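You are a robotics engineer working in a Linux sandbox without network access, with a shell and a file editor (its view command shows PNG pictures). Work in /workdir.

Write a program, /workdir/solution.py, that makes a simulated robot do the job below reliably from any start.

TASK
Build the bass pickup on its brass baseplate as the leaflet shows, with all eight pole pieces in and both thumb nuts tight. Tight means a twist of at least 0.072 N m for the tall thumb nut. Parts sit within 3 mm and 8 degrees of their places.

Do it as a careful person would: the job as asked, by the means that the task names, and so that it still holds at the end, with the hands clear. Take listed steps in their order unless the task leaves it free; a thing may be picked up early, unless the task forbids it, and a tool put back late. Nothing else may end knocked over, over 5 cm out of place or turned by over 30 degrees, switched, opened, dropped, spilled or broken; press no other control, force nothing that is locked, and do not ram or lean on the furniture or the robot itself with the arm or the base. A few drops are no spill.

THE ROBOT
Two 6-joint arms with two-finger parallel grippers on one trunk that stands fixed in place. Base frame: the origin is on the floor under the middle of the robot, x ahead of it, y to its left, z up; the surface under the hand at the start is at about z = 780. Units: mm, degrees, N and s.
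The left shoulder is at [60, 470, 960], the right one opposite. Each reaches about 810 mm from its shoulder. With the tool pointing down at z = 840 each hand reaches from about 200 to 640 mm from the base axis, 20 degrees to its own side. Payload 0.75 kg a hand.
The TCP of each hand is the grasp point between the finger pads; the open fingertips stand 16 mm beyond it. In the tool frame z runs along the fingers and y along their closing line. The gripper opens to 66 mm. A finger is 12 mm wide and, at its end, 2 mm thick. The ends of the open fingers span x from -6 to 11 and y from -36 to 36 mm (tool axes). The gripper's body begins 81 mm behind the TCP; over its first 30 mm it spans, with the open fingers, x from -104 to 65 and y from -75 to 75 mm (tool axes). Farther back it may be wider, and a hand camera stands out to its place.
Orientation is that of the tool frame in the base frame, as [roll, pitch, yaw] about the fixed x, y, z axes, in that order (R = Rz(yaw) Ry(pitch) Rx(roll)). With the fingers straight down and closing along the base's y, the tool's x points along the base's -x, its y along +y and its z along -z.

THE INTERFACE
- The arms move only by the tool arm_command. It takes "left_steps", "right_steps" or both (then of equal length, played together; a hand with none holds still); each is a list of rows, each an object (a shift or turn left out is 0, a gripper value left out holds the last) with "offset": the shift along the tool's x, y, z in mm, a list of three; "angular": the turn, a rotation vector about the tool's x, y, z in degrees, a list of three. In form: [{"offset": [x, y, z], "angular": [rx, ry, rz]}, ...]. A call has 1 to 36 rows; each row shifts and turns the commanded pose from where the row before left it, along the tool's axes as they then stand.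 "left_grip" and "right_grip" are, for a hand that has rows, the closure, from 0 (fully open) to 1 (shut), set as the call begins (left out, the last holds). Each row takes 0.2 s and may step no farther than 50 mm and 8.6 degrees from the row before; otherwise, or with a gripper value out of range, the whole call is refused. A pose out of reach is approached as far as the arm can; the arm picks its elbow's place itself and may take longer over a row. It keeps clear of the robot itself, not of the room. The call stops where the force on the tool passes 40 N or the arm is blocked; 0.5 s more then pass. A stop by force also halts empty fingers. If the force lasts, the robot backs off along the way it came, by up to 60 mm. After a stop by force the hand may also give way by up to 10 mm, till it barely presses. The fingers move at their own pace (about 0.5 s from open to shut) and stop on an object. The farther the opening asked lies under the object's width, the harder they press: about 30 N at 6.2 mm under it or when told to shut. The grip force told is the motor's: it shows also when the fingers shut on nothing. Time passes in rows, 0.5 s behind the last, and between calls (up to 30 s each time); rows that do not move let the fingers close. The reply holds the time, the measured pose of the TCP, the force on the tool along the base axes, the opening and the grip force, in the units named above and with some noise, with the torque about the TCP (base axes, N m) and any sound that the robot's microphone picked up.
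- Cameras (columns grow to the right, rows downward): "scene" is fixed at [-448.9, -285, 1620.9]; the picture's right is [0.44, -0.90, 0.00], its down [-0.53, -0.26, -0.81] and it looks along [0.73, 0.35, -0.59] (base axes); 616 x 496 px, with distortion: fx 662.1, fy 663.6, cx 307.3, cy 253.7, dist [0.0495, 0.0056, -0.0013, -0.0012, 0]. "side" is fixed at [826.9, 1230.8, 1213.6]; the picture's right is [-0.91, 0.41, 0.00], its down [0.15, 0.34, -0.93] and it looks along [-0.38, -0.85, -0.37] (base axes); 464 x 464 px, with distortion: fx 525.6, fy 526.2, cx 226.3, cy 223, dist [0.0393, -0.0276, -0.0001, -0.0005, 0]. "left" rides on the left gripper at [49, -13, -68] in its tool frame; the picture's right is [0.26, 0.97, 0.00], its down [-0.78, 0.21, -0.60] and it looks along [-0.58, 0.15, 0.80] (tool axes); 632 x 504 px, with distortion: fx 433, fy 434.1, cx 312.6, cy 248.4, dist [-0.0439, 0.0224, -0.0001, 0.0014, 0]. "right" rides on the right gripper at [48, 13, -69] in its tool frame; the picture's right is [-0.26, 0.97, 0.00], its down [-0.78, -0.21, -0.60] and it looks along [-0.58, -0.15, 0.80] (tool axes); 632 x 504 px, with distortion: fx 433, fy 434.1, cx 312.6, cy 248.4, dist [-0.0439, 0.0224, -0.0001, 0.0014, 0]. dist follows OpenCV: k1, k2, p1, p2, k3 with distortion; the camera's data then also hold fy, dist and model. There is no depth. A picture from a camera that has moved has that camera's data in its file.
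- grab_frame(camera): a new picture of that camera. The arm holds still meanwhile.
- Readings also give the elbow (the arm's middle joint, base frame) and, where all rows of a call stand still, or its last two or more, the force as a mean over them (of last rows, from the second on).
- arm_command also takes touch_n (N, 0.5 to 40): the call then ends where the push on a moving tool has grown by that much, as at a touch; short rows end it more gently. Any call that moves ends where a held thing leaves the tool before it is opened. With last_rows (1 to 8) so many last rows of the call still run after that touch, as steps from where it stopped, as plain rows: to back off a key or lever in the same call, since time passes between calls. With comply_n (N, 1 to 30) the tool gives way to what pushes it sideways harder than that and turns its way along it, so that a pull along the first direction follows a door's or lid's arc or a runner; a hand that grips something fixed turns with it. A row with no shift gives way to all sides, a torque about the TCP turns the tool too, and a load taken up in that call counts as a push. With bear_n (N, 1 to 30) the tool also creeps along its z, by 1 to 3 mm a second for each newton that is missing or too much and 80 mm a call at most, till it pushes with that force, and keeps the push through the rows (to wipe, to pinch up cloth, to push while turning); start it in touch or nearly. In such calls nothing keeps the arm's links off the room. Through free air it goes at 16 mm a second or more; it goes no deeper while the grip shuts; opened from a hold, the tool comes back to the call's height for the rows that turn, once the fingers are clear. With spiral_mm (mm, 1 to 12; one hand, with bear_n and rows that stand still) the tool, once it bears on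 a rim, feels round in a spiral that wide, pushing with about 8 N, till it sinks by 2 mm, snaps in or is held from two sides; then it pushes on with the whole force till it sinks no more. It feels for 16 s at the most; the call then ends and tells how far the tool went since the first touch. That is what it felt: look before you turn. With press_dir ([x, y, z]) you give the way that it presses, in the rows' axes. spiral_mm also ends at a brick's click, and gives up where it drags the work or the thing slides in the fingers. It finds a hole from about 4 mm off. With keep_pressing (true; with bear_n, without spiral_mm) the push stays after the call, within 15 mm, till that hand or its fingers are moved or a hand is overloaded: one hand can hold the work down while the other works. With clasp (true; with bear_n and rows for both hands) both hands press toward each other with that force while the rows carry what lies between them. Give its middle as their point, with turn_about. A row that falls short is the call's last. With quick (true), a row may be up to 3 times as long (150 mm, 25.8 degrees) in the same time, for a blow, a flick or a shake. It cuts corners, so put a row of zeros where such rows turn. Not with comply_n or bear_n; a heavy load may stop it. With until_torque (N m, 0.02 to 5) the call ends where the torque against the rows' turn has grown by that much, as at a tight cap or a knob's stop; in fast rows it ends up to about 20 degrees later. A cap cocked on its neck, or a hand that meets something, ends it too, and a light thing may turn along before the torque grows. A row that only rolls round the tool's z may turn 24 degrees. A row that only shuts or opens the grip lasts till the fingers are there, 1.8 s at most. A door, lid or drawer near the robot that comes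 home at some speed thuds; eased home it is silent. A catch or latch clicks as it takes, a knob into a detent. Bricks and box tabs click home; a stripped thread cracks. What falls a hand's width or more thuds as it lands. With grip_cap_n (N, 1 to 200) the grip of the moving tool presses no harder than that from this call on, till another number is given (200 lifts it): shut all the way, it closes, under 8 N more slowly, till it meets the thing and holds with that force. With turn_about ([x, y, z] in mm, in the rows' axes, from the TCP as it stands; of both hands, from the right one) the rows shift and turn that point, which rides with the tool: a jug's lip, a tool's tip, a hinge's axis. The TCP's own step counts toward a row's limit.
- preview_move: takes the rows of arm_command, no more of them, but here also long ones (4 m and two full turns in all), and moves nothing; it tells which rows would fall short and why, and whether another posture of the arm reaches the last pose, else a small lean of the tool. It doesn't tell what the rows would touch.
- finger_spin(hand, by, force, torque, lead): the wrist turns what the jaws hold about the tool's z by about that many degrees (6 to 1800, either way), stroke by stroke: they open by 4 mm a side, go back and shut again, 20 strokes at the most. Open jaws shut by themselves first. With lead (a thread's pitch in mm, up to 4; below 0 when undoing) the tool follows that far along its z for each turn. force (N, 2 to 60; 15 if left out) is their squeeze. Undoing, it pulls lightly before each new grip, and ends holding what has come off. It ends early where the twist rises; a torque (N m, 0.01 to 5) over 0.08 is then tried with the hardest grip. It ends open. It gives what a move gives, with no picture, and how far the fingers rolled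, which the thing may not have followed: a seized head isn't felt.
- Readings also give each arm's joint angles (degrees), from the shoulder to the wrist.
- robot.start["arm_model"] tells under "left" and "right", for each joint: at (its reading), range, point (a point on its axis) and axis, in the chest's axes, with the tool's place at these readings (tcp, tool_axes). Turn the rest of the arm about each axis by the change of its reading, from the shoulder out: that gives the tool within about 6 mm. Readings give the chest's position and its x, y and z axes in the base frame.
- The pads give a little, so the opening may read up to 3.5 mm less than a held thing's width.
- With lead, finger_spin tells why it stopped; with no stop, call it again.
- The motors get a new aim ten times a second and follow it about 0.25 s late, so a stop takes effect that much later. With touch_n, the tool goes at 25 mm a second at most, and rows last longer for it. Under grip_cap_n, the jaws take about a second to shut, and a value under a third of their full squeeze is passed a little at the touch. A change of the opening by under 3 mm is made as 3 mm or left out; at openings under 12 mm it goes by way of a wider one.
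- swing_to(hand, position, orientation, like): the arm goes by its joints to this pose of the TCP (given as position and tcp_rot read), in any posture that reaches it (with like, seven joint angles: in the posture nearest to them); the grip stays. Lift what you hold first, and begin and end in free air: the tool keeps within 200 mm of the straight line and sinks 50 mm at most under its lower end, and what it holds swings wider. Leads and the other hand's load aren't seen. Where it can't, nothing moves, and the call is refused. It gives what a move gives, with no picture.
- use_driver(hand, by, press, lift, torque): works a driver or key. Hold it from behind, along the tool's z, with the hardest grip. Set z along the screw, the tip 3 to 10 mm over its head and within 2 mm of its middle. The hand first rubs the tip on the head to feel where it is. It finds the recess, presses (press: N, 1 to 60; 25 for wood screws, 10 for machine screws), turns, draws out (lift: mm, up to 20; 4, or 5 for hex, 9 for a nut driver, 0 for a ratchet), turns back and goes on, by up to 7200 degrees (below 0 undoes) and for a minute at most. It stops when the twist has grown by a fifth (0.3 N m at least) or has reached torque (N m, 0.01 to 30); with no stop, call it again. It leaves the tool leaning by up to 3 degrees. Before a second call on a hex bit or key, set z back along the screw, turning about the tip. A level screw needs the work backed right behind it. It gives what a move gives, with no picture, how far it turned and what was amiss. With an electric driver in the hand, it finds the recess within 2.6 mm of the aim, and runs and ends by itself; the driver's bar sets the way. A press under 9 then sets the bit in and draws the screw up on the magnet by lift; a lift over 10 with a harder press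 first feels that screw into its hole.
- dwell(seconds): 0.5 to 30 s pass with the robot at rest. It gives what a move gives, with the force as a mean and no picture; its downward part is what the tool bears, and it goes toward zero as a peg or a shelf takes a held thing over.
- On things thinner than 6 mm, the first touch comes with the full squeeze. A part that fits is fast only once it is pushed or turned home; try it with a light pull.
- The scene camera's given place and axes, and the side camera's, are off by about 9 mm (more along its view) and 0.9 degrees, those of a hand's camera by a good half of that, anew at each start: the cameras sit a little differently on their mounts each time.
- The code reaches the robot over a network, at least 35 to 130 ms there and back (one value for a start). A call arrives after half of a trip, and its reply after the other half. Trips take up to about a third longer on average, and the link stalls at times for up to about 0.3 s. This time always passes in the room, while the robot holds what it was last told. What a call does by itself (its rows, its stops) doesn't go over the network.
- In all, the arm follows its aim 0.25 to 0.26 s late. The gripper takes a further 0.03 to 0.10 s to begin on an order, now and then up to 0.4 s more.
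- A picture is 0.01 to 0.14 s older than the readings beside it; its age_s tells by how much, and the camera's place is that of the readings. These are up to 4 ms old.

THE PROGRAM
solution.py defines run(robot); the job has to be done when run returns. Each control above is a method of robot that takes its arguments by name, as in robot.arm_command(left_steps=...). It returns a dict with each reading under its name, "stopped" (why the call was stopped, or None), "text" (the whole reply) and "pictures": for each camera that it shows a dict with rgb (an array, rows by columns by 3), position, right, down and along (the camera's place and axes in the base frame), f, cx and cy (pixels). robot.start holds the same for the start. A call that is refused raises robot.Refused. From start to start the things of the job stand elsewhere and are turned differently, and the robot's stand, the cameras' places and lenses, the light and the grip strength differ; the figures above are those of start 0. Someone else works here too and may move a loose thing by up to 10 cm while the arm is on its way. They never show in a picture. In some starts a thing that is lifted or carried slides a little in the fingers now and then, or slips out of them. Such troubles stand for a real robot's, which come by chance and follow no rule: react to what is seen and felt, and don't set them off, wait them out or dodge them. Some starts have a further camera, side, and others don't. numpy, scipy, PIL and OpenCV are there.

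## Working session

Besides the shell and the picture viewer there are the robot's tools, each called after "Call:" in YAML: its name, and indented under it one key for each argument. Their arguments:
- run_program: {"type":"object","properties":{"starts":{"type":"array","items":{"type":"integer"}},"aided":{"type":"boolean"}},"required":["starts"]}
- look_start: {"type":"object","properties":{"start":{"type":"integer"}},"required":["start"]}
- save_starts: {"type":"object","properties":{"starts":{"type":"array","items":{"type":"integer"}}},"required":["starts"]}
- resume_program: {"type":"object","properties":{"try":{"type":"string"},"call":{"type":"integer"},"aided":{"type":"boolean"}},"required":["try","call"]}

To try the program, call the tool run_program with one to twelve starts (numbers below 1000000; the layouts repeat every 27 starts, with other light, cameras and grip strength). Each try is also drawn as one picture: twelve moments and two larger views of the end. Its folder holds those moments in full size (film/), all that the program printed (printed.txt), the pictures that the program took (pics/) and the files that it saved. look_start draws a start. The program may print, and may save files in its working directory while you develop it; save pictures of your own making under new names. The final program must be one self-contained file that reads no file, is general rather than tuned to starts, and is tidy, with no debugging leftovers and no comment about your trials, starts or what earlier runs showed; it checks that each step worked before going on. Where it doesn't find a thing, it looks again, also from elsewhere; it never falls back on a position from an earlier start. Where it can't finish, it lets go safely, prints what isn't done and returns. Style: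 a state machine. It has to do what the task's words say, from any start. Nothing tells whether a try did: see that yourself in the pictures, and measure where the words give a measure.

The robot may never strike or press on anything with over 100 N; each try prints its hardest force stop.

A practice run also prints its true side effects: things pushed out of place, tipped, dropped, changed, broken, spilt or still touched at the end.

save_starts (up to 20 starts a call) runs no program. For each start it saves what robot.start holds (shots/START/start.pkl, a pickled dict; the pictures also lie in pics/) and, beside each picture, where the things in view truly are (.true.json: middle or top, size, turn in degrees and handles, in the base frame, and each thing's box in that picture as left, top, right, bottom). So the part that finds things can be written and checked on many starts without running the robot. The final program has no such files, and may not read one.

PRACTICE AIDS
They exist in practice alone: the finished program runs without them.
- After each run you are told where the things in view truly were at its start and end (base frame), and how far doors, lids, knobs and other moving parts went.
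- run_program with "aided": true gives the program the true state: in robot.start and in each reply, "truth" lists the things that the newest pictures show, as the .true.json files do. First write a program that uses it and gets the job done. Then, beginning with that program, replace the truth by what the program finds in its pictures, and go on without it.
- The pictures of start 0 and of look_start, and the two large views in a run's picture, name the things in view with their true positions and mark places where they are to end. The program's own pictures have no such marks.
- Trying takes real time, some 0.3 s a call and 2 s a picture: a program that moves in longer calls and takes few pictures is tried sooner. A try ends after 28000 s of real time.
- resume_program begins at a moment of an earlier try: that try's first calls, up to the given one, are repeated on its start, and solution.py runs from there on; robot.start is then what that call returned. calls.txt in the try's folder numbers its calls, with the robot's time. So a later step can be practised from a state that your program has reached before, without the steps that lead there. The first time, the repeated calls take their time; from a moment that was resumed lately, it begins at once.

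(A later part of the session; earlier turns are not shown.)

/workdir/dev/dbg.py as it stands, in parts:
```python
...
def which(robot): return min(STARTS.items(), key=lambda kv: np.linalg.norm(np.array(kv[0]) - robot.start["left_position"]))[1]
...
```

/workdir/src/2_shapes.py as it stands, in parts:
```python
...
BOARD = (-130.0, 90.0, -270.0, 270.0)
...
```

Call:
run_program:
  starts: [5,11,12,13,18,1,3,4,7,14,15,16]
  aided: true

```text
start 5: the program ran to its end; ended at 624 s after 398 calls; force stops 0; side effects: none; picture: runs/013_start5/film.png
truly, at the start (base frame, mm): bar magnet middle [280.0, 315.0, 801.0], turned -90.0 degrees; pickup coil middle [449.0, 362.0, 798.0], turned -164.0 degrees; bar magnet middle [325.0, 315.0, 801.0], turned -90.0 degrees; pickup coil middle [453.0, 289.0, 798.0], turned 28.0 degrees; pole piece middle [368.0, -23.0, 802.0], turned -151.0 degrees; pole piece middle [438.0, 190.0, 802.0], turned 140.0 degrees; pole piece middle [238.0, -86.0, 790.0], turned -133.0 degrees; pole piece middle [449.0, 156.0, 802.0], turned 77.0 degrees; pole piece middle [479.0, 86.0, 790.0], turned 20.0 degrees; pole piece middle [317.0, 171.0, 802.0], turned 10.0 degrees; pole piece middle [469.0, -133.0, 802.0], turned 66.0 degrees; pole piece middle [433.0, 86.0, 802.0], turned -81.0 degrees; pickup cover middle [420.0, -55.0, 804.0], turned -90.0 degrees; tall thumb nut middle [287.0, 206.0, 801.0], turned 97.0 degrees; tall thumb nut middle [236.0, -31.0, 791.0], turned 129.0 degrees; pickup baseplate middle [380.0, 130.0, 800.0], turned -90.0 degrees
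truly, at the end (base frame, mm): bar magnet middle [367.0, 134.0, 798.0], turned -90.0 degrees; pickup coil middle [390.0, 135.0, 808.0], turned 90.0 degrees; bar magnet middle [390.0, 135.0, 798.0], turned -90.0 degrees; pickup coil middle [368.0, 135.0, 808.0], turned -90.0 degrees; pole piece middle [368.0, -18.0, 802.0], turned -151.0 degrees; pole piece middle [438.0, 195.0, 802.0], turned 140.0 degrees; pole piece middle [238.0, -86.0, 790.0], turned -133.0 degrees; pole piece middle [368.0, 126.0, 812.0], turned 83.0 degrees; pole piece middle [479.0, 86.0, 790.0], turned 20.0 degrees; pole piece middle [390.0, 107.0, 812.0], turned 16.0 degrees; pole piece middle [469.0, -128.0, 802.0], turned 66.0 degrees; pole piece middle [368.0, 107.0, 812.0], turned -75.0 degrees; pickup cover middle [378.0, 134.0, 807.0], turned -90.0 degrees; tall thumb nut middle [379.0, 71.0, 814.0], turned 110.0 degrees; tall thumb nut middle [236.0, -31.0, 791.0], turned 129.0 degrees; pickup baseplate middle [379.0, 135.0, 800.0], turned -90.0 degrees
truly, parts that move: guitar blend knob turns from 0 (shut) to 300 (open) degrees: 300 at the start, 300 to 300 on the way, 300 at the end
unted(robot))
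    ~~~~~~~~~~^^^^^^^^^^^^^^^^
  File "solution.py", line 1704, in experiment
    state = step(job, state)
  File "solution.py", line 1668, in step
    snapshot(job, state); return state()
                                 ~~~~~^^
  File "solution.py", line 1518, in approach
    self.travel(arm, arm.joints(take.tool @ shift(z=-HOVER)), gap=take.opening)
    ~~~~~~~~~~~^^^^^^^^^^^^^^^^^^^^^^^^^^^^^^^^^^^^^^^^^^^^^^^^^^^^^^^^^^^^^^^^
  File "solution.py", line 1425, in travel
    self.park(self.arm)
    ~~~~~~~~~^^^^^^^^^^
  File "solution.py", line 1436, in park
    self.travel(arm, np.r_[backward(pose(DOWN, (210, 0, 150)))[:5], arm.q[5]])
    ~~~~~~~~~~~^^^^^^^^^^^^^^^^^^^^^^^^^^^^^^^^^^^^^^^^^^^^^^^^^^^^^^^^^^^^^^^
  File "solution.py", line 1431, in travel
    raise Setback(f"the {arm.hand} arm cannot reach its goal")
<run_path>.Setback: the left arm cannot reach its goal

calls 398 t 624 cpu 50 wall 2080

start 11: the program ran to its end; ended at 869 s after 476 calls; force stops 0; side effects: none; picture: runs/013_start11/film.png
truly, at the start (base frame, mm): bar magnet middle [330.0, 215.0, 801.0], turned -90.0 degrees; pickup coil middle [452.0, 174.0, 798.0], turned -88.0 degrees; bar magnet middle [375.0, 215.0, 801.0], turned -90.0 degrees; pickup coil middle [347.0, 106.0, 798.0], turned 76.0 degrees; pole piece middle [490.0, 93.0, 802.0], turned 130.0 degrees; pole piece middle [317.0, -105.0, 802.0], turned 82.0 degrees; pole piece middle [344.0, -82.0, 802.0], turned -26.0 degrees; pole piece middle [288.0, -33.0, 790.0], turned 100.0 degrees; pole piece middle [489.0, 54.0, 802.0], turned 62.0 degrees; pole piece middle [529.0, 116.0, 790.0], turned 114.0 degrees; pole piece middle [534.0, -56.0, 790.0], turned 94.0 degrees; pole piece middle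 [373.0, 3.0, 802.0], turned -5.0 degrees; pickup cover middle [493.0, -244.0, 800.0], turned 176.0 degrees; tall thumb nut middle [275.0, -134.0, 788.0], turned -169.0 degrees; tall thumb nut middle [498.0, 156.0, 801.0], turned -130.0 degrees; pickup work board middle [410.0, 30.0, 789.0], turned -90.0 degrees
truly, at the end (base frame, mm): pickup coil middle [421.0, 32.0, 808.0], turned -90.0 degrees; bar magnet middle [444.0, 31.0, 798.0], turned -90.0 degrees; pickup coil middle [444.0, 31.0, 808.0], turned 90.0 degrees; pole piece middle [444.0, 60.0, 812.0], turned 60.0 degrees; pole piece middle [319.0, -104.0, 802.0], turned 83.0 degrees; pole piece middle [346.0, -81.0, 802.0], turned -25.0 degrees; pole piece middle [421.0, 41.0, 812.0], turned 75.0 degrees; pole piece middle [490.0, 56.0, 802.0], turned 62.0 degrees; pole piece middle [529.0, 116.0, 790.0], turned 114.0 degrees; pole piece middle [534.0, -56.0, 790.0], turned 94.0 degrees; pole piece middle [421.0, 60.0, 812.0], turned -15.0 degrees; pickup cover middle [432.0, 31.0, 807.0], turned -90.0 degrees; tall thumb nut middle [432.0, -33.0, 814.0], turned 167.0 degrees; tall thumb nut middle [451.0, 89.0, 804.0], turned -86.0 degrees; pickup baseplate middle [432.0, 31.0, 800.0], turned -90.0 degrees; pickup work board middle [412.0, 31.0, 789.0], turned -90.0 degrees
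calls 476 t 868 cpu 39 wall 2537

start 12: the program ran to its end; ended at 681 s after 482 calls; force stops 0; side effects: none; picture: runs/013_start12/film.png
truly, at the start (base frame, mm): bar magnet middle [280.0, 265.0, 801.0], turned -90.0 degrees; pickup coil middle [466.0, 115.0, 798.0], turned 79.0 degrees; bar magnet middle [325.0, 265.0, 801.0], turned -90.0 degrees; pickup coil middle [413.0, 290.0, 798.0], turned 96.0 degrees; pole piece middle [230.0, 43.0, 785.0], turned -96.0 degrees; pole piece middle [290.0, 19.0, 802.0], turned 55.0 degrees; pole piece middle [251.0, 89.0, 802.0], turned 47.0 degrees; pole piece middle [461.0, 4.0, 802.0], turned 101.0 degrees; pole piece middle [318.0, 41.0, 802.0], turned -8.0 degrees; pole piece middle [313.0, 125.0, 802.0], turned 21.0 degrees; pole piece middle [273.0, 49.0, 802.0], turned -121.0 degrees; pole piece middle [317.0, 17.0, 802.0], turned -176.0 degrees; pickup cover middle [406.0, -163.0, 804.0], turned -56.0 degrees; tall thumb nut middle [289.0, 329.0, 801.0], turned -40.0 degrees; tall thumb nut middle [270.0, -217.0, 788.0], turned -105.0 degrees; pickup work board middle [360.0, 80.0, 789.0], turned -90.0 degrees
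truly, at the end (base frame, mm): bar magnet middle [370.0, 80.0, 798.0], turned -90.0 degrees; pickup coil middle [392.0, 80.0, 808.0], turned 90.0 degrees; bar magnet middle [393.0, 80.0, 798.0], turned -90.0 degrees; pickup coil middle [370.0, 80.0, 808.0], turned 90.0 degrees; pole piece middle [370.0, 108.0, 812.0], turned -46.0 degrees; pole piece middle [290.0, 19.0, 802.0], turned 55.0 degrees; pole piece middle [251.0, 89.0, 802.0], turned 47.0 degrees; pole piece middle [461.0, 4.0, 802.0], turned 101.0 degrees; pole piece middle [318.0, 41.0, 802.0], turned -8.0 degrees; pole piece middle [313.0, 125.0, 802.0], turned 21.0 degrees; pole piece middle [273.0, 49.0, 802.0], turned -120.0 degrees; pole piece middle [317.0, 17.0, 802.0], turned -176.0 degrees; pickup cover middle [380.0, 79.0, 807.0], turned -90.0 degrees; tall thumb nut middle [282.0, 216.0, 803.0], turned -128.0 degrees; tall thumb nut middle [398.0, 11.0, 806.0], turned -78.0 degrees; pickup baseplate middle [381.0, 80.0, 800.0], turned -90.0 degrees
calls 482 t 681 cpu 58 wall 2107

start 13: the program ran to its end; ended at 1048 s after 453 calls; force stops 0; side effects: bp nut1 is still touched; picture: runs/013_start13/film.png
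truly, at the start (base frame, mm): bar magnet middle [280.0, 165.0, 801.0], turned -90.0 degrees; pickup coil middle [453.0, 132.0, 798.0], turned 63.0 degrees; bar magnet middle [325.0, 165.0, 801.0], turned -90.0 degrees; pickup coil middle [457.0, 14.0, 798.0], turned 54.0 degrees; pole piece middle [263.0, -43.0, 802.0], turned 100.0 degrees; pole piece middle [260.0, 64.0, 802.0], turned -113.0 degrees; pole piece middle [301.0, 13.0, 802.0], turned -138.0 degrees; pole piece middle [321.0, -71.0, 802.0], turned -127.0 degrees; pole piece middle [286.0, -134.0, 802.0], turned 25.0 degrees; pole piece middle [329.0, 44.0, 802.0], turned -10.0 degrees; pole piece middle [270.0, -15.0, 802.0], turned -167.0 degrees; pole piece middle [317.0, -123.0, 802.0], turned -115.0 degrees; pickup cover middle [483.0, -252.0, 802.0], turned -47.0 degrees; tall thumb nut middle [450.0, -85.0, 801.0], turned -98.0 degrees; tall thumb nut middle [231.0, -226.0, 788.0], turned 109.0 degrees; pickup work board middle [360.0, -20.0, 789.0], turned -90.0 degrees
truly, at the end (base frame, mm): bar magnet middle [374.0, -12.0, 798.0], turned -89.0 degrees; pickup coil middle [375.0, -12.0, 808.0], turned -89.0 degrees; bar magnet middle [398.0, -13.0, 798.0], turned -89.0 degrees; pickup coil middle [397.0, -12.0, 808.0], turned 91.0 degrees; pole piece middle [398.0, -22.0, 812.0], turned 92.0 degrees; pole piece middle [265.0, 70.0, 802.0], turned -113.0 degrees; pole piece middle [375.0, -22.0, 812.0], turned -122.0 degrees; pole piece middle [327.0, -65.0, 802.0], turned -127.0 degrees; pole piece middle [293.0, -128.0, 802.0], turned 25.0 degrees; pole piece middle [334.0, 50.0, 802.0], turned -9.0 degrees; pole piece middle [374.0, -3.0, 812.0], turned -167.0 degrees; pole piece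 middle [323.0, -117.0, 802.0], turned -115.0 degrees; pickup cover middle [387.0, -12.0, 807.0], turned 91.0 degrees; tall thumb nut middle [387.0, -76.0, 812.0], turned 102.0 degrees; tall thumb nut middle [396.0, -225.0, 838.0], turned -74.0 degrees; yellow guitar plug middle [559.0, -275.0, 787.0], turned 62.0 degrees
Traceback (most recent call last):
  File "solution.py", line 1671, in run
    experiment(Counted(robot))
    ~~~~~~~~~~^^^^^^^^^^^^^^^^
  File "solution.py", line 1704, in experiment
    state = step(job, state)
  File "solution.py", line 1668, in step
    snapshot(job, state); return state()
                                 ~~~~~^^
  File "solution.py", line 1542, in carry
    self.travel(arm, arm.joints(shift(z=HOVER + 5) @ self.transfer.aimed @ inverse(self.held)), pace=30)
    ~~~~~~~~~~~^^^^^^^^^^^^^^^^^^^^^^^^^^^^^^^^^^^^^^^^^^^^^^^^^^^^^^^^^^^^^^^^^^^^^^^^^^^^^^^^^^^^^^^^^
  File "solution.py", line 1431, in travel
    raise Setback(f"the {arm.hand} arm cannot reach its goal")
<run_path>.Setback: the right arm cannot reach its goal

calls 453 t 1048 cpu 47 wall 3296

start 18: the program ran to its end; ended at 152 s after 98 calls; force stops 0; side effects: none; picture: runs/013_start18/film.png
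truly, at the start (base frame, mm): bar magnet middle [330.0, 365.0, 801.0], turned -90.0 degrees; pickup coil middle [421.0, 321.0, 798.0], turned 78.0 degrees; bar magnet middle [375.0, 365.0, 801.0], turned -90.0 degrees; pickup coil middle [485.0, 365.0, 798.0], turned -90.0 degrees; pole piece middle [357.0, 135.0, 802.0], turned -77.0 degrees; pole piece middle [392.0, -101.0, 785.0], turned -180.0 degrees; pole piece middle [343.0, -103.0, 785.0], turned 6.0 degrees; pole piece middle [314.0, 139.0, 802.0], turned 144.0 degrees; pole piece middle [477.0, 211.0, 802.0], turned 1.0 degrees; pole piece middle [294.0, 101.0, 790.0], turned 36.0 degrees; pole piece middle [533.0, 68.0, 790.0], turned -96.0 degrees; pole piece middle [534.0, -48.0, 790.0], turned 144.0 degrees; pickup cover middle [470.0, -5.0, 804.0], turned -90.0 degrees; tall thumb nut middle [287.0, 193.0, 791.0], turned 168.0 degrees; tall thumb nut middle [482.0, 268.0, 801.0], turned -166.0 degrees; pickup work board middle [410.0, 180.0, 789.0], turned -90.0 degrees
truly, at the end (base frame, mm): bar magnet middle [418.0, 181.0, 798.0], turned -90.0 degrees; pickup coil middle [421.0, 321.0, 798.0], turned 78.0 degrees; bar magnet middle [441.0, 181.0, 798.0], turned -90.0 degrees; pickup coil middle [450.0, 281.0, 805.0], turned -92.0 degrees; pole piece middle [357.0, 135.0, 802.0], turned -77.0 degrees; pole piece middle [392.0, -101.0, 785.0], turned -180.0 degrees; pole piece middle [343.0, -103.0, 785.0], turned 6.0 degrees; pole piece middle [314.0, 139.0, 802.0], turned 144.0 degrees; pole piece middle [477.0, 211.0, 802.0], turned 1.0 degrees; pole piece middle [294.0, 101.0, 790.0], turned 36.0 degrees; pole piece middle [533.0, 68.0, 790.0], turned -96.0 degrees; pole piece middle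 [534.0, -48.0, 790.0], turned 144.0 degrees; pickup cover middle [470.0, -5.0, 804.0], turned -90.0 degrees; tall thumb nut middle [287.0, 193.0, 791.0], turned 168.0 degrees; tall thumb nut middle [479.0, 266.0, 800.0], turned -144.0 degrees; pickup baseplate middle [429.0, 180.0, 800.0], turned -90.0 degrees
truly, parts that move: guitar blend knob turns from 0 (shut) to 300 (open) degrees: 300 at the start, 300 to 300 on the way, 300 at the end
ion.py", line 1671, in run
    experiment(Counted(robot))
    ~~~~~~~~~~^^^^^^^^^^^^^^^^
  File "solution.py", line 1704, in experiment
    state = step(job, state)
  File "solution.py", line 1668, in step
    snapshot(job, state); return state()
                                 ~~~~~^^
  File "solution.py", line 1542, in carry
    self.travel(arm, arm.joints(shift(z=HOVER + 5) @ self.transfer.aimed @ inverse(self.held)), pace=30)
    ~~~~~~~~~~~^^^^^^^^^^^^^^^^^^^^^^^^^^^^^^^^^^^^^^^^^^^^^^^^^^^^^^^^^^^^^^^^^^^^^^^^^^^^^^^^^^^^^^^^^
  File "solution.py", line 1432, in travel
    arm.follow(self.room(carried).route(arm, q, cloud, self.rng), **options)
    ~~~~~~~~~~^^^^^^^^^^^^^^^^^^^^^^^^^^^^^^^^^^^^^^^^^^^^^^^^^^^^^^^^^^^^^^
  File "solution.py", line 787, in follow
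    raise Setback(f"the {self.hand} arm was stopped on its way")
<run_path>.Setback: the left arm was stopped on its way

calls 98 t 152 cpu 27 wall 421

start 1: the program ran to its end; ended at 953 s after 185 calls; force stops 0; side effects: none; picture: runs/013_start1/film.png
truly, at the start (base frame, mm): bar magnet middle [280.0, 215.0, 801.0], turned -90.0 degrees; pickup coil middle [491.0, 182.0, 791.0], turned -86.0 degrees; bar magnet middle [325.0, 215.0, 801.0], turned -90.0 degrees; pickup coil middle [300.0, 100.0, 798.0], turned -116.0 degrees; pole piece middle [489.0, -126.0, 785.0], turned 94.0 degrees; pole piece middle [314.0, -238.0, 802.0], turned -179.0 degrees; pole piece middle [295.0, -50.0, 802.0], turned 110.0 degrees; pole piece middle [373.0, -79.0, 802.0], turned 137.0 degrees; pole piece middle [455.0, -27.0, 802.0], turned -30.0 degrees; pole piece middle [244.0, 32.0, 790.0], turned 18.0 degrees; pole piece middle [460.0, -79.0, 802.0], turned -160.0 degrees; pole piece middle [450.0, -120.0, 802.0], turned 161.0 degrees; pickup cover middle [448.0, -242.0, 800.0], turned -123.0 degrees; tall thumb nut middle [463.0, 29.0, 801.0], turned -5.0 degrees; tall thumb nut middle [361.0, 139.0, 801.0], turned 6.0 degrees; cover screw middle [602.0, 92.0, 928.0], turned -90.0 degrees
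truly, at the end (base frame, mm): bar magnet middle [280.0, 215.0, 801.0], turned -90.0 degrees; pickup coil middle [491.0, 182.0, 791.0], turned -86.0 degrees; bar magnet middle [325.0, 215.0, 801.0], turned -90.0 degrees; pickup coil middle [300.0, 100.0, 798.0], turned -116.0 degrees; pole piece middle [489.0, -126.0, 785.0], turned 94.0 degrees; pole piece middle [314.0, -238.0, 802.0], turned -179.0 degrees; pole piece middle [295.0, -50.0, 802.0], turned 109.0 degrees; pole piece middle [373.0, -79.0, 802.0], turned 137.0 degrees; pole piece middle [455.0, -27.0, 802.0], turned -30.0 degrees; pole piece middle [244.0, 32.0, 790.0], turned 18.0 degrees; pole piece middle [460.0, -79.0, 802.0], turned -160.0 degrees; pole piece middle [450.0, -120.0, 802.0], turned 161.0 degrees; pickup cover middle [450.0, -243.0, 799.0], turned -125.0 degrees; tall thumb nut middle [381.0, 93.0, 810.0], turned -92.0 degrees; tall thumb nut middle [380.0, -35.0, 810.0], turned 139.0 degrees; pickup baseplate middle [380.0, 29.0, 800.0], turned -91.0 degrees
calls 185 t 952 cpu 41 wall 2691

start 3: the program ran to its end; ended at 495 s after 239 calls; force stops 1, the hardest at 40 N; side effects: none; picture: runs/013_start3/film.png
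truly, at the start (base frame, mm): bar magnet middle [330.0, 115.0, 801.0], turned -90.0 degrees; pickup coil middle [430.0, 115.0, 798.0], turned -90.0 degrees; bar magnet middle [375.0, 115.0, 801.0], turned -90.0 degrees; pickup coil middle [501.0, 164.0, 798.0], turned 106.0 degrees; pole piece middle [531.0, -123.0, 785.0], turned -87.0 degrees; pole piece middle [347.0, -99.0, 802.0], turned 53.0 degrees; pole piece middle [287.0, -322.0, 790.0], turned 95.0 degrees; pole piece middle [289.0, -232.0, 790.0], turned -59.0 degrees; pole piece middle [371.0, 26.0, 802.0], turned -2.0 degrees; pole piece middle [542.0, 60.0, 785.0], turned 88.0 degrees; pole piece middle [332.0, 44.0, 802.0], turned -176.0 degrees; pole piece middle [422.0, -302.0, 802.0], turned 29.0 degrees; pickup cover middle [470.0, -255.0, 804.0], turned -90.0 degrees; tall thumb nut middle [534.0, -182.0, 788.0], turned -85.0 degrees; tall thumb nut middle [322.0, -15.0, 801.0], turned 90.0 degrees; pickup work board middle [410.0, -70.0, 789.0], turned -90.0 degrees
truly, at the end (base frame, mm): bar magnet middle [330.0, 115.0, 801.0], turned -90.0 degrees; pickup coil middle [430.0, 115.0, 798.0], turned -90.0 degrees; bar magnet middle [375.0, 115.0, 801.0], turned -90.0 degrees; pickup coil middle [501.0, 164.0, 798.0], turned 106.0 degrees; pole piece middle [347.0, -99.0, 802.0], turned 53.0 degrees; pole piece middle [287.0, -322.0, 790.0], turned 95.0 degrees; pole piece middle [289.0, -232.0, 790.0], turned -59.0 degrees; pole piece middle [371.0, 26.0, 802.0], turned -2.0 degrees; pole piece middle [542.0, 60.0, 785.0], turned 88.0 degrees; pole piece middle [332.0, 44.0, 802.0], turned -176.0 degrees; pole piece middle [422.0, -302.0, 802.0], turned 29.0 degrees; pickup cover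 middle [431.0, -71.0, 807.0], turned -91.0 degrees; tall thumb nut middle [431.0, -6.0, 814.0], turned -113.0 degrees; tall thumb nut middle [429.0, -134.0, 814.0], turned 141.0 degrees; pickup baseplate middle [430.0, -70.0, 800.0], turned -91.0 degrees; pickup work board middle [410.0, -70.0, 789.0], turned -90.0 degrees
calls 239 t 495 cpu 32 wall 1603

start 4: the program ran to its end; ended at 536 s after 210 calls; force stops 0; side effects: none; picture: runs/013_start4/film.png
truly, at the start (base frame, mm): bar magnet middle [280.0, 315.0, 801.0], turned -90.0 degrees; pickup coil middle [379.0, 295.0, 798.0], turned 113.0 degrees; bar magnet middle [325.0, 315.0, 801.0], turned -90.0 degrees; pickup coil middle [472.0, 295.0, 798.0], turned 53.0 degrees; pole piece middle [441.0, 135.0, 802.0], turned -47.0 degrees; pole piece middle [427.0, 22.0, 802.0], turned -9.0 degrees; pole piece middle [478.0, 63.0, 790.0], turned -100.0 degrees; pole piece middle [439.0, 96.0, 802.0], turned -59.0 degrees; pole piece middle [311.0, 129.0, 802.0], turned -109.0 degrees; pole piece middle [447.0, 67.0, 802.0], turned -71.0 degrees; pole piece middle [253.0, -109.0, 802.0], turned -121.0 degrees; pole piece middle [304.0, 18.0, 802.0], turned -32.0 degrees; pickup cover middle [472.0, -78.0, 804.0], turned 16.0 degrees; tall thumb nut middle [337.0, 396.0, 800.0], turned 46.0 degrees; tall thumb nut middle [235.0, 23.0, 788.0], turned 174.0 degrees; pickup baseplate middle [380.0, 130.0, 800.0], turned -90.0 degrees
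truly, at the end (base frame, mm): bar magnet middle [280.0, 315.0, 801.0], turned -90.0 degrees; pickup coil middle [412.0, 253.0, 798.0], turned 115.0 degrees; bar magnet middle [325.0, 315.0, 801.0], turned -90.0 degrees; pickup coil middle [473.0, 295.0, 798.0], turned 54.0 degrees; pole piece middle [441.0, 135.0, 802.0], turned -47.0 degrees; pole piece middle [427.0, 22.0, 802.0], turned -9.0 degrees; pole piece middle [478.0, 63.0, 790.0], turned -100.0 degrees; pole piece middle [439.0, 96.0, 802.0], turned -59.0 degrees; pole piece middle [311.0, 129.0, 802.0], turned -109.0 degrees; pole piece middle [447.0, 67.0, 802.0], turned -71.0 degrees; pole piece middle [253.0, -109.0, 802.0], turned -121.0 degrees; pole piece middle [304.0, 18.0, 802.0], turned -32.0 degrees; pickup cover middle [380.0, 128.0, 807.0], turned 89.0 degrees; tall thumb nut middle [380.0, 65.0, 813.0], turned -1.0 degrees; tall thumb nut middle [381.0, 193.0, 814.0], turned -164.0 degrees; pickup baseplate middle [380.0, 129.0, 800.0], turned -91.0 degrees
calls 210 t 536 cpu 37 wall 1554

start 7: the program ran to its end; ended at 526 s after 202 calls; force stops 0; side effects: none; picture: runs/013_start7/film.png
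truly, at the start (base frame, mm): bar magnet middle [280.0, 315.0, 801.0], turned -90.0 degrees; pickup coil middle [465.0, 102.0, 798.0], turned -88.0 degrees; bar magnet middle [325.0, 315.0, 801.0], turned -90.0 degrees; pickup coil middle [287.0, 394.0, 798.0], turned -4.0 degrees; pole piece middle [331.0, 235.0, 802.0], turned -54.0 degrees; pole piece middle [239.0, -139.0, 790.0], turned 82.0 degrees; pole piece middle [480.0, -43.0, 790.0], turned -180.0 degrees; pole piece middle [235.0, 198.0, 790.0], turned 78.0 degrees; pole piece middle [468.0, 175.0, 802.0], turned 31.0 degrees; pole piece middle [258.0, 165.0, 802.0], turned 148.0 degrees; pole piece middle [467.0, 213.0, 802.0], turned 165.0 degrees; pole piece middle [281.0, 218.0, 802.0], turned -31.0 degrees; pickup cover middle [469.0, -130.0, 798.0], turned 40.0 degrees; tall thumb nut middle [308.0, 120.0, 800.0], turned 65.0 degrees; tall thumb nut middle [262.0, 52.0, 800.0], turned 4.0 degrees; pickup baseplate middle [380.0, 130.0, 800.0], turned -90.0 degrees
truly, at the end (base frame, mm): bar magnet middle [282.0, 313.0, 801.0], turned -90.0 degrees; pickup coil middle [467.0, 100.0, 798.0], turned -88.0 degrees; bar magnet middle [326.0, 313.0, 801.0], turned -90.0 degrees; pickup coil middle [288.0, 392.0, 798.0], turned -4.0 degrees; pole piece middle [333.0, 233.0, 802.0], turned -54.0 degrees; pole piece middle [239.0, -139.0, 790.0], turned 82.0 degrees; pole piece middle [480.0, -43.0, 790.0], turned -180.0 degrees; pole piece middle [235.0, 198.0, 790.0], turned 78.0 degrees; pole piece middle [470.0, 173.0, 802.0], turned 32.0 degrees; pole piece middle [260.0, 163.0, 802.0], turned 148.0 degrees; pole piece middle [469.0, 211.0, 802.0], turned 166.0 degrees; pole piece middle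 [283.0, 216.0, 802.0], turned -31.0 degrees; pickup cover middle [470.0, -131.0, 798.0], turned 41.0 degrees; tall thumb nut middle [375.0, 232.0, 800.0], turned -60.0 degrees; tall thumb nut middle [378.0, 63.0, 817.0], turned 83.0 degrees; pickup baseplate middle [379.0, 127.0, 803.0], turned -91.0 degrees
calls 202 t 526 cpu 42 wall 1601

start 14: the program ran to its end; ended at 461 s after 193 calls; force stops 0; side effects: none; picture: runs/013_start14/film.png
truly, at the start (base frame, mm): bar magnet middle [330.0, 365.0, 801.0], turned -90.0 degrees; pickup coil middle [359.0, 254.0, 798.0], turned 63.0 degrees; bar magnet middle [375.0, 365.0, 801.0], turned -90.0 degrees; pickup coil middle [516.0, 339.0, 798.0], turned 123.0 degrees; pole piece middle [426.0, 25.0, 802.0], turned 0.0 degrees; pole piece middle [295.0, 133.0, 790.0], turned 115.0 degrees; pole piece middle [304.0, 28.0, 802.0], turned 48.0 degrees; pole piece middle [531.0, 169.0, 785.0], turned -91.0 degrees; pole piece middle [347.0, 101.0, 802.0], turned -135.0 degrees; pole piece middle [304.0, 237.0, 802.0], turned 34.0 degrees; pole piece middle [502.0, 205.0, 802.0], turned 141.0 degrees; pole piece middle [528.0, -50.0, 790.0], turned -104.0 degrees; pickup cover middle [470.0, -5.0, 804.0], turned -90.0 degrees; tall thumb nut middle [435.0, 288.0, 801.0], turned -4.0 degrees; tall thumb nut middle [340.0, 145.0, 803.0], turned -90.0 degrees; pickup work board middle [410.0, 180.0, 789.0], turned -90.0 degrees
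truly, at the end (base frame, mm): bar magnet middle [326.0, 374.0, 801.0], turned -91.0 degrees; pickup coil middle [353.0, 263.0, 798.0], turned 62.0 degrees; bar magnet middle [371.0, 373.0, 801.0], turned -91.0 degrees; pickup coil middle [512.0, 345.0, 798.0], turned 122.0 degrees; pole piece middle [416.0, 33.0, 802.0], turned -1.0 degrees; pole piece middle [287.0, 136.0, 790.0], turned 152.0 degrees; pole piece middle [295.0, 36.0, 802.0], turned 53.0 degrees; pole piece middle [531.0, 169.0, 785.0], turned -91.0 degrees; pole piece middle [338.0, 110.0, 802.0], turned -136.0 degrees; pole piece middle [298.0, 247.0, 802.0], turned 33.0 degrees; pole piece middle [528.0, -50.0, 790.0], turned -104.0 degrees; pickup cover middle [422.0, 187.0, 807.0], turned 89.0 degrees; tall thumb nut middle [482.0, 255.0, 800.0], turned -176.0 degrees; tall thumb nut middle [422.0, 123.0, 814.0], turned 65.0 degrees; pickup baseplate middle [423.0, 187.0, 800.0], turned -91.0 degrees; pickup work board middle [403.0, 188.0, 789.0], turned -91.0 degrees
calls 193 t 461 cpu 30 wall 1414

start 15: the program ran to its end; ended at 368 s after 198 calls; force stops 1, the hardest at 40 N; side effects: none; picture: runs/013_start15/film.png
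truly, at the start (base frame, mm): bar magnet middle [330.0, 365.0, 801.0], turned -90.0 degrees; pickup coil middle [337.0, 216.0, 798.0], turned 4.0 degrees; bar magnet middle [375.0, 365.0, 801.0], turned -90.0 degrees; pickup coil middle [515.0, 232.0, 798.0], turned -63.0 degrees; pole piece middle [310.0, 104.0, 802.0], turned -88.0 degrees; pole piece middle [531.0, 90.0, 785.0], turned -96.0 degrees; pole piece middle [414.0, 68.0, 802.0], turned 149.0 degrees; pole piece middle [339.0, -101.0, 790.0], turned 40.0 degrees; pole piece middle [500.0, 299.0, 802.0], turned 2.0 degrees; pole piece middle [312.0, 17.0, 802.0], turned 117.0 degrees; pole piece middle [414.0, -47.0, 802.0], turned -70.0 degrees; pole piece middle [531.0, -67.0, 785.0], turned -85.0 degrees; pickup cover middle [470.0, -5.0, 804.0], turned -90.0 degrees; tall thumb nut middle [297.0, -103.0, 788.0], turned -177.0 degrees; tall thumb nut middle [419.0, 6.0, 801.0], turned 2.0 degrees; practice fretboard middle [325.0, -600.0, 790.0], turned -88.0 degrees
truly, at the end (base frame, mm): bar magnet middle [343.0, 361.0, 801.0], turned -91.0 degrees; pickup coil middle [347.0, 212.0, 798.0], turned 3.0 degrees; bar magnet middle [388.0, 361.0, 801.0], turned -91.0 degrees; pickup coil middle [525.0, 225.0, 798.0], turned -64.0 degrees; pole piece middle [318.0, 101.0, 802.0], turned -89.0 degrees; pole piece middle [539.0, 84.0, 785.0], turned -87.0 degrees; pole piece middle [421.0, 63.0, 802.0], turned 148.0 degrees; pole piece middle [339.0, -101.0, 790.0], turned 40.0 degrees; pole piece middle [512.0, 292.0, 802.0], turned 1.0 degrees; pole piece middle [318.0, 14.0, 802.0], turned 116.0 degrees; pole piece middle [419.0, -52.0, 802.0], turned -71.0 degrees; pole piece middle [536.0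, -88.0, 785.0], turned 95.0 degrees; pickup cover middle [440.0, 174.0, 807.0], turned 88.0 degrees; tall thumb nut middle [442.0, 237.0, 814.0], turned -132.0 degrees; tall thumb nut middle [430.0, -20.0, 800.0], turned -95.0 degrees; pickup baseplate middle [440.0, 173.0, 800.0], turned -91.0 degrees
calls 198 t 368 cpu 31 wall 1041

start 16: the program ran to its end; ended at 393 s after 240 calls; force stops 0; side effects: none; picture: runs/013_start16/film.png
truly, at the start (base frame, mm): bar magnet middle [280.0, 265.0, 801.0], turned -90.0 degrees; pickup coil middle [298.0, 74.0, 798.0], turned -89.0 degrees; bar magnet middle [325.0, 265.0, 801.0], turned -90.0 degrees; pickup coil middle [464.0, -20.0, 798.0], turned 0.0 degrees; pole piece middle [483.0, 172.0, 785.0], turned 90.0 degrees; pole piece middle [389.0, -70.0, 802.0], turned 121.0 degrees; pole piece middle [254.0, -50.0, 802.0], turned -101.0 degrees; pole piece middle [372.0, -26.0, 802.0], turned -96.0 degrees; pole piece middle [251.0, -143.0, 802.0], turned 107.0 degrees; pole piece middle [279.0, 181.0, 802.0], turned -13.0 degrees; pole piece middle [432.0, 114.0, 802.0], turned 140.0 degrees; pole piece middle [349.0, -203.0, 785.0], turned 180.0 degrees; pickup cover middle [425.0, -195.0, 803.0], turned 112.0 degrees; tall thumb nut middle [290.0, -206.0, 788.0], turned -24.0 degrees; tall thumb nut middle [332.0, -28.0, 800.0], turned -94.0 degrees; pickup work board middle [360.0, 80.0, 789.0], turned -90.0 degrees
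truly, at the end (base frame, mm): bar magnet middle [280.0, 265.0, 801.0], turned -90.0 degrees; pickup coil middle [298.0, 74.0, 798.0], turned -89.0 degrees; bar magnet middle [325.0, 265.0, 801.0], turned -90.0 degrees; pickup coil middle [464.0, -20.0, 798.0], turned 0.0 degrees; pole piece middle [483.0, 172.0, 785.0], turned 90.0 degrees; pole piece middle [389.0, -70.0, 802.0], turned 121.0 degrees; pole piece middle [254.0, -50.0, 802.0], turned -101.0 degrees; pole piece middle [372.0, -26.0, 802.0], turned -96.0 degrees; pole piece middle [251.0, -143.0, 802.0], turned 107.0 degrees; pole piece middle [269.0, 172.0, 797.0], turned -49.0 degrees; pole piece middle [432.0, 114.0, 802.0], turned 140.0 degrees; pole piece middle [349.0, -203.0, 785.0], turned 180.0 degrees; pickup cover middle [380.0, 83.0, 808.0], turned -91.0 degrees; tall thumb nut middle [409.0, 5.0, 803.0], turned -26.0 degrees; tall thumb nut middle [380.0, 147.0, 817.0], turned 47.0 degrees; pickup baseplate middle [380.0, 83.0, 802.0], turned -90.0 degrees
calls 240 t 393 cpu 37 wall 1197
```

```bash
cd /workdir
grep -v " view \| move pace" runs/013_start5/log.txt | cut -c1-260 | sed -n '3,175p' | grep -v "== \(choose\|take\|carry\|put\|release\|inspect\)\|plan 1"
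```

```text
[30] 62s == approach magnet left seat 0 lean 0/0 open 24.0/24.0 drop 0.0
[33] 91s seen magnet [-100.25  185.09  802.  ] [ 0.19  0.01 -0.02 -0.    0.01  0.05] 0.90/99
[37] 96s home [0.47 0.11 0.57] [0.19 0.12 0.03] 0.58
[40] 99s take [ 1.12  0.33  0.57  0.2  -0.2   0.3 ] F[-0.5 -0.5  3.2] gap 24.2 g 0.0
[43] 101s held magnet [ 0.    0.29  0.27 -0.12 -0.09 -0.21] 0.93/40 F[-0.3  0.6 -6.1] gap 10.9 g 33.1
[45] 104s held magnet [-0.   -0.02  0.27 -0.35 -0.03  0.05] 1.00/40 F[-6.3  7.5 -0.2] gap 10.9 g 33.3
[45] 104s WRONG [-0.  0.  0.]
[49] 109s home [-0.75  0.43  0.77] [-0.12 -0.42  0.19] 0.94
[53] 114s home [-0.17  0.27  0.01] [ 0.16  0.36 -0.05] 0.29
[54] 114s down 11.5 [  0.87  -0.6  -11.45   0.17   0.4   -0.02] F[ 1.7 -2.4  3.1] gap 10.9 g 33.5
[55] 116s down 8.8 [ 0.61 -0.27 -8.79  0.17  0.39 -0.02] F[ 1.1 -1.4  3.2] gap 10.9 g 33.0
[56] 117s down 2.7 [ 0.93 -0.91 -2.74  0.12  0.36  0.05] F[-0.2 -0.7  7.3] gap 10.9 g 33.3
[57] 118s down 2.6 [ 0.75 -0.89 -2.63  0.2   0.4   0.02] F[-1.4  0.5 11.8] gap 10.9 g 33.2
[58] 119s down 1.2 [-0.21  0.07 -1.24  0.4   0.59  0.13] F[-3.2  1.9 13.1] gap 10.9 g 33.2
[59] 120s down 1.2 [-0.2   0.14 -1.25  0.4   0.59  0.13] F[-3.   5.4 14.9] gap 10.9 g 33.1
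[63] 123s seen magnet [-11.5   0.  798.5] [-0.53 -0.33  0.04 -0.01 -0.    0.02] 0.84/127
[63] 123s == approach magnet left seat 1 lean 0/0 open 24.0/19.0 drop 0.0
[65] 126s seen magnet [-55.18 184.93 802.04] [ 0.19  0.21 -0.03 -0.    0.   -0.04] 0.76/93
[69] 130s home [ 0.27 -0.21  0.26] [0.08 0.13 0.34] 0.33
[72] 133s take [ 0.58  0.63  0.91  0.14 -0.06  0.53] F[ 0.6 -0.9  3.7] gap 23.8 g 0.1
[75] 136s held magnet [ 0.    0.27 -0.02  0.51 -0.04 -0.18] 0.92/39 F[-0.4 -0.6 -6.3] gap 10.9 g 33.1
[77] 139s held magnet [ 0.    0.04  0.22  0.07 -0.06 -0.02] 0.97/39 F[-6.5  7.7 -0.2] gap 10.9 g 33.2
[77] 139s WRONG [ 0. -0.  0.]
[81] 144s home [ 0.08 -0.62 -0.64] [-0.13 -0.11 -0.04] 0.9
[85] 148s home [-0.37  0.27  0.01] [ 0.2  -0.13  0.09] 0.3
[86] 149s down 8.2 [ 0.11 -0.26 -8.21  0.19 -0.15  0.13] F[ 0.4 -0.7  3.1] gap 10.9 g 33.3
[87] 150s down 1.9 [-0.33  0.09 -1.9   0.21 -0.15  0.09] F[ 1.1 -0.3  4. ] gap 10.9 g 32.8
[88] 151s down 1.8 [-0.5   0.15 -1.79  0.24 -0.09  0.1 ] F[ 0.8 -0.5  9.4] gap 10.9 g 33.3
[89] 152s down 1.8 [-0.66  0.27 -1.75  0.27 -0.08  0.08] F[ 0.9 -1.1 13.6] gap 10.9 g 32.6
[90] 154s down 1.7 [-0.71  0.38 -1.74  0.5   0.14  0.1 ] F[ 1.4 -1.5 14.6] gap 10.9 g 33.2
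[94] 156s seen magnet [ 11.5   0.  798.5] [-1.17  0.54 -0.03 -0.   -0.   -0.29] 0.97/73
[94] 156s == approach coil left seat 0 lean 16/16 open 34.0/34.0 drop 0.0
[96] 161s seen coil [ 72.94 159.06 799.04] [ 0.45 -0.05  0.1   0.03 -0.03 -0.07] 0.96/158
[100] 166s home [-1.71  0.01  3.1 ] [-0.49 -0.88  0.08] 3.1
[104] 171s home [-0.03  0.61  0.44] [ 0.34  0.54 -0.03] 0.75
[107] 174s take [ 0.57 -1.28  0.08  0.25  0.43  0.35] F[-0.6 -0.4  2.7] gap 33.9 g 0.0
[110] 176s held coil [ 0.05  0.19 -0.15  0.23 -0.37 -0.13] 0.88/89 F[-0.1  0.5 -6.2] gap 21.1 g 32.4
[112] 182s held coil [-0.15  0.11  0.33 -0.23 -0.28  0.12] 0.82/89 F[-1.8  1.9  1. ] gap 21.1 g 32.5
[112] 182s WRONG [1.71 0.57 0.  ]
[116] 187s home [-0.44  0.24  1.82] [-0.16 -0.71 -0.1 ] 1.89
[120] 192s home [-1.1   0.03  0.46] [-0.02  0.33 -0.08] 0.5
[121] 193s down 7.3 [-2.27  0.34 -7.31  0.32  0.5  -0.05] F[-2.   1.4  9.6] gap 21.1 g 33.1
[122] 194s down 7.3 [-2.79  0.91 -7.3   0.55  0.54 -0.17] F[-3.9  4.1 14.1] gap 21.1 g 32.7
[124] 201s arm_command {'bear_n': 6, 'spiral_mm': 3, 'press_dir': [0.279, -0.009, 0.96]} -> left joints allow a turn about the tool's z of: [110.0, -230.0] | the left tool went since the first touch: [-3.4, 0.3, -7.1] | stopped in row 2 (left hand): it sank an
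[124] 201s felt 0.3 [ 0.81  0.66 -0.27  0.92  0.93 -0.  ] F[ 3.5 -2.4  3.4] gap 21.1 g 32.9
[125] 201s held coil [ 0.04 -0.06 -0.31  0.36  0.07  0.17] 0.88/89 F[ 3.5 -2.4  3.4] gap 21.1 g 32.9
[129] 204s seen coil [-11.5   0.  808.5] [-0.41 -0.87  0.15 -0.04  0.   -0.03] 0.85/169
[129] 204s == approach coil left seat 1 lean 16/16 open 34.0/34.0 drop 4.5
[132] 210s seen coil [ 68.87 232.18 799.02] [ 0.52  0.12  0.09  0.03 -0.04 -0.04] 0.87/158
[136] 214s home [ 0.58 -0.08  0.57] [-0.   -0.01  0.15] 0.57
[139] 218s take [ 1.67 -0.99  0.32 -0.2  -0.7   0.32] F[-6.3  1.9  2.4] gap 33.9 g 0.0
[142] 220s held coil [ 0.16  0.27 -0.17  0.15 -0.46 -0.27] 0.84/87 F[-0.7 -0.3 -6.3] gap 21.1 g 32.6
[144] 224s held coil [-0.12  0.03  0.24 -0.14 -0.2   0.12] 0.85/86 F[-6.4  4.9 -0.7] gap 21.1 g 33.0
[144] 224s WRONG [0.56 1.71 0.  ]
[148] 229s home [-0.19  0.36 -0.9 ] [-0.07 -0.13  0.08] 1.0
[152] 234s home [-0.99 -0.14 -2.41] [-0.4  -0.35 -0.18] 2.5
[156] 239s home [-0.28 -0.53 -0.83] [ 0.02 -0.32  0.53] 1.34
[160] 244s home [-0.68 -0.84 -0.59] [ 0.44  0.2  -0.65] 1.46
[161] 245s down 5.2 [ 0.35  0.35 -5.22  0.77  0.52 -0.33] F[ 1.8 -1.5  5.7] gap 21.1 g 32.6
[162] 246s down 4.8 [-0.06  0.61 -4.78  0.86  0.72  0.12] F[ 0.8  0.3 10.4] gap 21.1 g 32.6
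[163] 247s down 4.7 [ 0.01  0.82 -4.67  0.89  0.81  0.22] F[-1.   0.6 12.1] gap 21.1 g 32.5
[167] 250s seen coil [ 11.5   0.  808.5] [ 0.07 -0.83  0.08 -0.06 -0.02 -0.02] 0.89/185
[167] 250s == approach pole piece left seat 0 lean 0/0 open 21.5/21.5 drop 1.5
[169] 256s seen pole piece [ 53.1  -44.17 802.3 ] [ 0.2   0.1  -0.02 -0.01 -0.   -0.23] 0.74/76
[173] 261s home [ 0.1  -0.57 -0.14] [ 0.   -0.29  0.05] 0.59
[176] 264s take [ 0.68  0.39  0.48 -0.03 -0.35 -0.  ] F[ 0.4 -1.5  3.3] gap 21.8 g 0.1
[179] 267s held pole piece [-0.48  0.27 -0.15 -0.25 -0.37  0.  ] 0.78/18 F[ 0.2 -0.4 -5.4] gap 8.2 g 32.9
[181] 269s held pole piece [-0.06  0.07  0.02 -0.17 -0.14 -0.  ] 0.76/17 F[-0.3  0.2  2.3] gap 8.2 g 33.3
[181] 269s WRONG [-1.21  1.84  0.  ]
[185] 274s home [0.49 0.48 0.42] [-0.07 -0.15  0.17] 0.64
[189] 278s home [-0.66 -0.17  0.52] [-0.22 -0.04 -0.03] 0.54
[190] 279s down 12.7 [  0.19  -1.62 -12.73   0.     0.16  -0.04] F[ 3.8 -4.9 11.6] gap 8.2 g 33.2
[191] 280s down 8.0 [ 0.15 -0.34 -8.05  0.3   0.23  0.01] F[ 2.5 -2.4  5.1] gap 8.2 g 32.8
[192] 281s down 2.8 [ 0.27 -0.23 -2.78  0.32  0.22  0.07] F[ 2.1 -3.2  6.7] gap 8.2 g 33.5
[193] 282s down 2.7 [ 0.12 -0.25 -2.7   0.32  0.23  0.07] F[ 1.5 -2.3 10.3] gap 8.2 g 33.0
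[194] 283s down 2.6 [-0.04 -0.06 -2.61  0.38  0.28  0.07] F[-0.9  1.7 11.5] gap 8.2 g 33.3
[195] 284s down 2.5 [-0.62  0.13 -2.46  0.51  0.37 -0.  ] F[ 2.  -1.5 15.5] gap 8.2 g 33.3
[196] 286s down 2.4 [-0.92  0.38 -2.38  0.58  0.44 -0.  ] F[ 1.5 -1.7 17.8] gap 8.2 g 33.3
[200] 288s seen pole piece [-11.5 -28.5 812. ] [ 0.12  0.5   0.   -0.    0.    0.1 ] 0.73/48
[200] 288s == approach pole piece left seat 4 lean 0/0 open 21.5/21.5 drop 1.5
[202] 294s seen pole piece [-62.96  40.85 802.43] [ 0.17 -0.07 -0.01 -0.01 -0.   -0.04] 0.83/76
[206] 299s home [ 0.25 -0.21 -0.58] [0.24 0.12 0.08] 0.61
[209] 302s take [ 0.22  0.5  -0.1   0.28  0.07  0.05] F[ 2.8 -1.   4.2] gap 21.8 g 0.1
[212] 304s held pole piece [-0.01  0.27  0.09 -0.34 -0.42  0.  ] 0.89/19 F[ 0.   0.7 -6.1] gap 8.2 g 33.4
[214] 307s held pole piece [-0.06  0.04  0.07 -0.15 -0.2   0.  ] 0.84/19 F[-8.5  8.2 -0.9] gap 8.2 g 33.6
[214] 307s WRONG [-0.9   2.01  0.  ]
[218] 311s home [ 0.55 -0.58 -0.07] [-0.19  0.02  0.19] 0.58
[222] 316s home [-0.08  0.06  0.74] [ 0.26 -0.2  -0.04] 0.74
[226] 321s home [ 0.13 -0.28 -0.49] [-0.14 -0.04 -0.13] 0.56
[227] 322s down 12.7 [ -0.21  -1.23 -12.7    0.06   0.1   -0.08] F[ 3.4 -4.2 12.8] gap 8.2 g 33.0
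[228] 323s down 12.1 [ -1.4   -0.27 -12.14   0.37   0.4    0.02] F[ 1.5 -2.3 12.5] gap 8.2 g 33.0
[230] 327s arm_command {'bear_n': 6, 'spiral_mm': 3, 'press_dir': [0.002, 0.009, 1.0]} -> left joints allow a turn about the tool's z of: [170.0, -170.0] | the left tool went since the first touch: [0.0, -0.1, -9.6] | stopped in row 2 (left hand): it sank and 
[230] 327s felt 2.0 [-0.41  0.24 -2.04  0.46  0.14  0.03] F[ 3.5 -2.5  3.2] gap 8.2 g 33.4
[231] 327s held pole piece [ 0.22 -0.09  0.12 -0.07  0.05 -0.  ] 0.30/20 F[ 3.5 -2.5  3.2] gap 8.2 g 33.4
[232] 328s down 2.5 [-0.9   0.12 -2.53  0.41  0.29  0.08] F[ 2.  -2.3  3.6] gap 8.2 g 33.0
[233] 329s down 2.6 [-1.58  0.78 -2.56  0.59  0.45  0.09] F[ 5.1 -4.2  4.8] gap 8.2 g 32.8
[234] 330s down 2.6 [-1.58  0.87 -2.61  0.63  0.49  0.09] F[0.9 0.2 4.8] gap 8.2 g 33.4
[235] 331s down 2.5 [-1.83  1.18 -2.52  0.68  0.57  0.11] F[ 2.3 -1.9  8.6] gap 8.2 g 33.1
[239] 334s seen pole piece [ 11.5 -28.5 812. ] [ 0.59  0.36 -0.   -0.   -0.   -0.24] 0.85/48
[239] 334s == approach pole piece left seat 1 lean 0/0 open 21.5/21.5 drop 1.5
[242] 340s seen pole piece [ 69.19  25.78 802.16] [ 0.15  0.1  -0.02 -0.   -0.01  0.12] 0.67/75
[246] 345s home [ 0.21 -1.24 -0.43] [-0.36 -0.66  0.05] 1.32
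[250] 350s home [ 1.64 -0.08  0.28] [0.14 0.55 0.14] 0.29
[253] 353s take [0.39 0.41 0.25 0.2  0.5  0.14] F[ 1.7 -2.   3.2] gap 21.8 g 0.0
[256] 356s held pole piece [-0.24  0.24 -0.02 -0.14 -0.35  0.  ] 0.89/19 F[-0.3  0.1 -6.6] gap 8.2 g 33.0
[258] 358s held pole piece [-0.04  0.04  0.01 -0.18 -0.09  0.  ] 0.79/19 F[ 8.3 -9.6 -1.3] gap 8.2 g 33.1
[258] 358s WRONG [-2.16 -0.44  0.  ]
[262] 362s home [-1.07  0.44  1.89] [-0.14 -0.47  0.02] 1.94
[266] 367s home [ 0.84 -0.53 -0.11] [0.16 0.37 0.14] 0.54
[267] 368s down 12.8 [  1.64   0.49 -12.82   0.28   0.47   0.27] F[ 1.4 -1.4  8.2] gap 8.2 g 32.7
[268] 369s down 12.6 [  0.65   1.22 -12.57   0.49   0.67   0.36] F[-2.8  2.6 14.5] gap 8.2 g 32.8
[270] 377s arm_command {'bear_n': 6, 'spiral_mm': 3, 'press_dir': [0.014, 0.003, 1.0]} -> left joints allow a turn about the tool's z of: [170.0, -170.0] | the left tool went since the first touch: [3.5, 0.1, -10.0] | stopped in row 2 (left hand): it sank and 
[270] 377s felt 2.5 [-2.35  1.16 -2.54  0.59  0.32  0.52] F[ 1.1 -2.6  5.1] gap 8.2 g 33.2
[271] 377s held pole piece [-0.26  0.07 -0.18  0.07  0.07  0.  ] 0.44/18 F[ 1.1 -2.6  5.1] gap 8.2 g 33.2
[272] 378s down 2.8 [-2.7   1.37 -2.76  0.61  0.26  0.52] F[ 1.9 -2.9  4.5] gap 8.2 g 32.9
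[273] 379s down 2.8 [-2.82  1.59 -2.82  0.65  0.29  0.53] F[ 1.3 -1.7  7.6] gap 8.2 g 33.1
[274] 380s down 2.7 [-2.92  1.64 -2.75  0.74  0.38  0.53] F[ 2.4 -1.9  8.6] gap 8.2 g 32.8
[275] 381s down 2.8 [-2.91  1.71 -2.75  0.75  0.38  0.53] F[-0.2  0.5  9.6] gap 8.2 g 33.3
[279] 384s seen pole piece [-11.5  -9.5 812. ] [ 1.19 -0.12  0.    0.   -0.   -0.21] 0.79/48
[279] 384s == approach cover left seat 0 lean 24/24 open 64.0/64.0 drop 0.0
[282] 388s seen cover [  39.99 -185.08  804.67] [ 0.19  0.12 -0.02  0.01  0.01 -0.  ] 0.82/204
[286] 393s home [-1.07 -0.71 -0.66] [ 0.01 -0.28  0.02] 0.97
```

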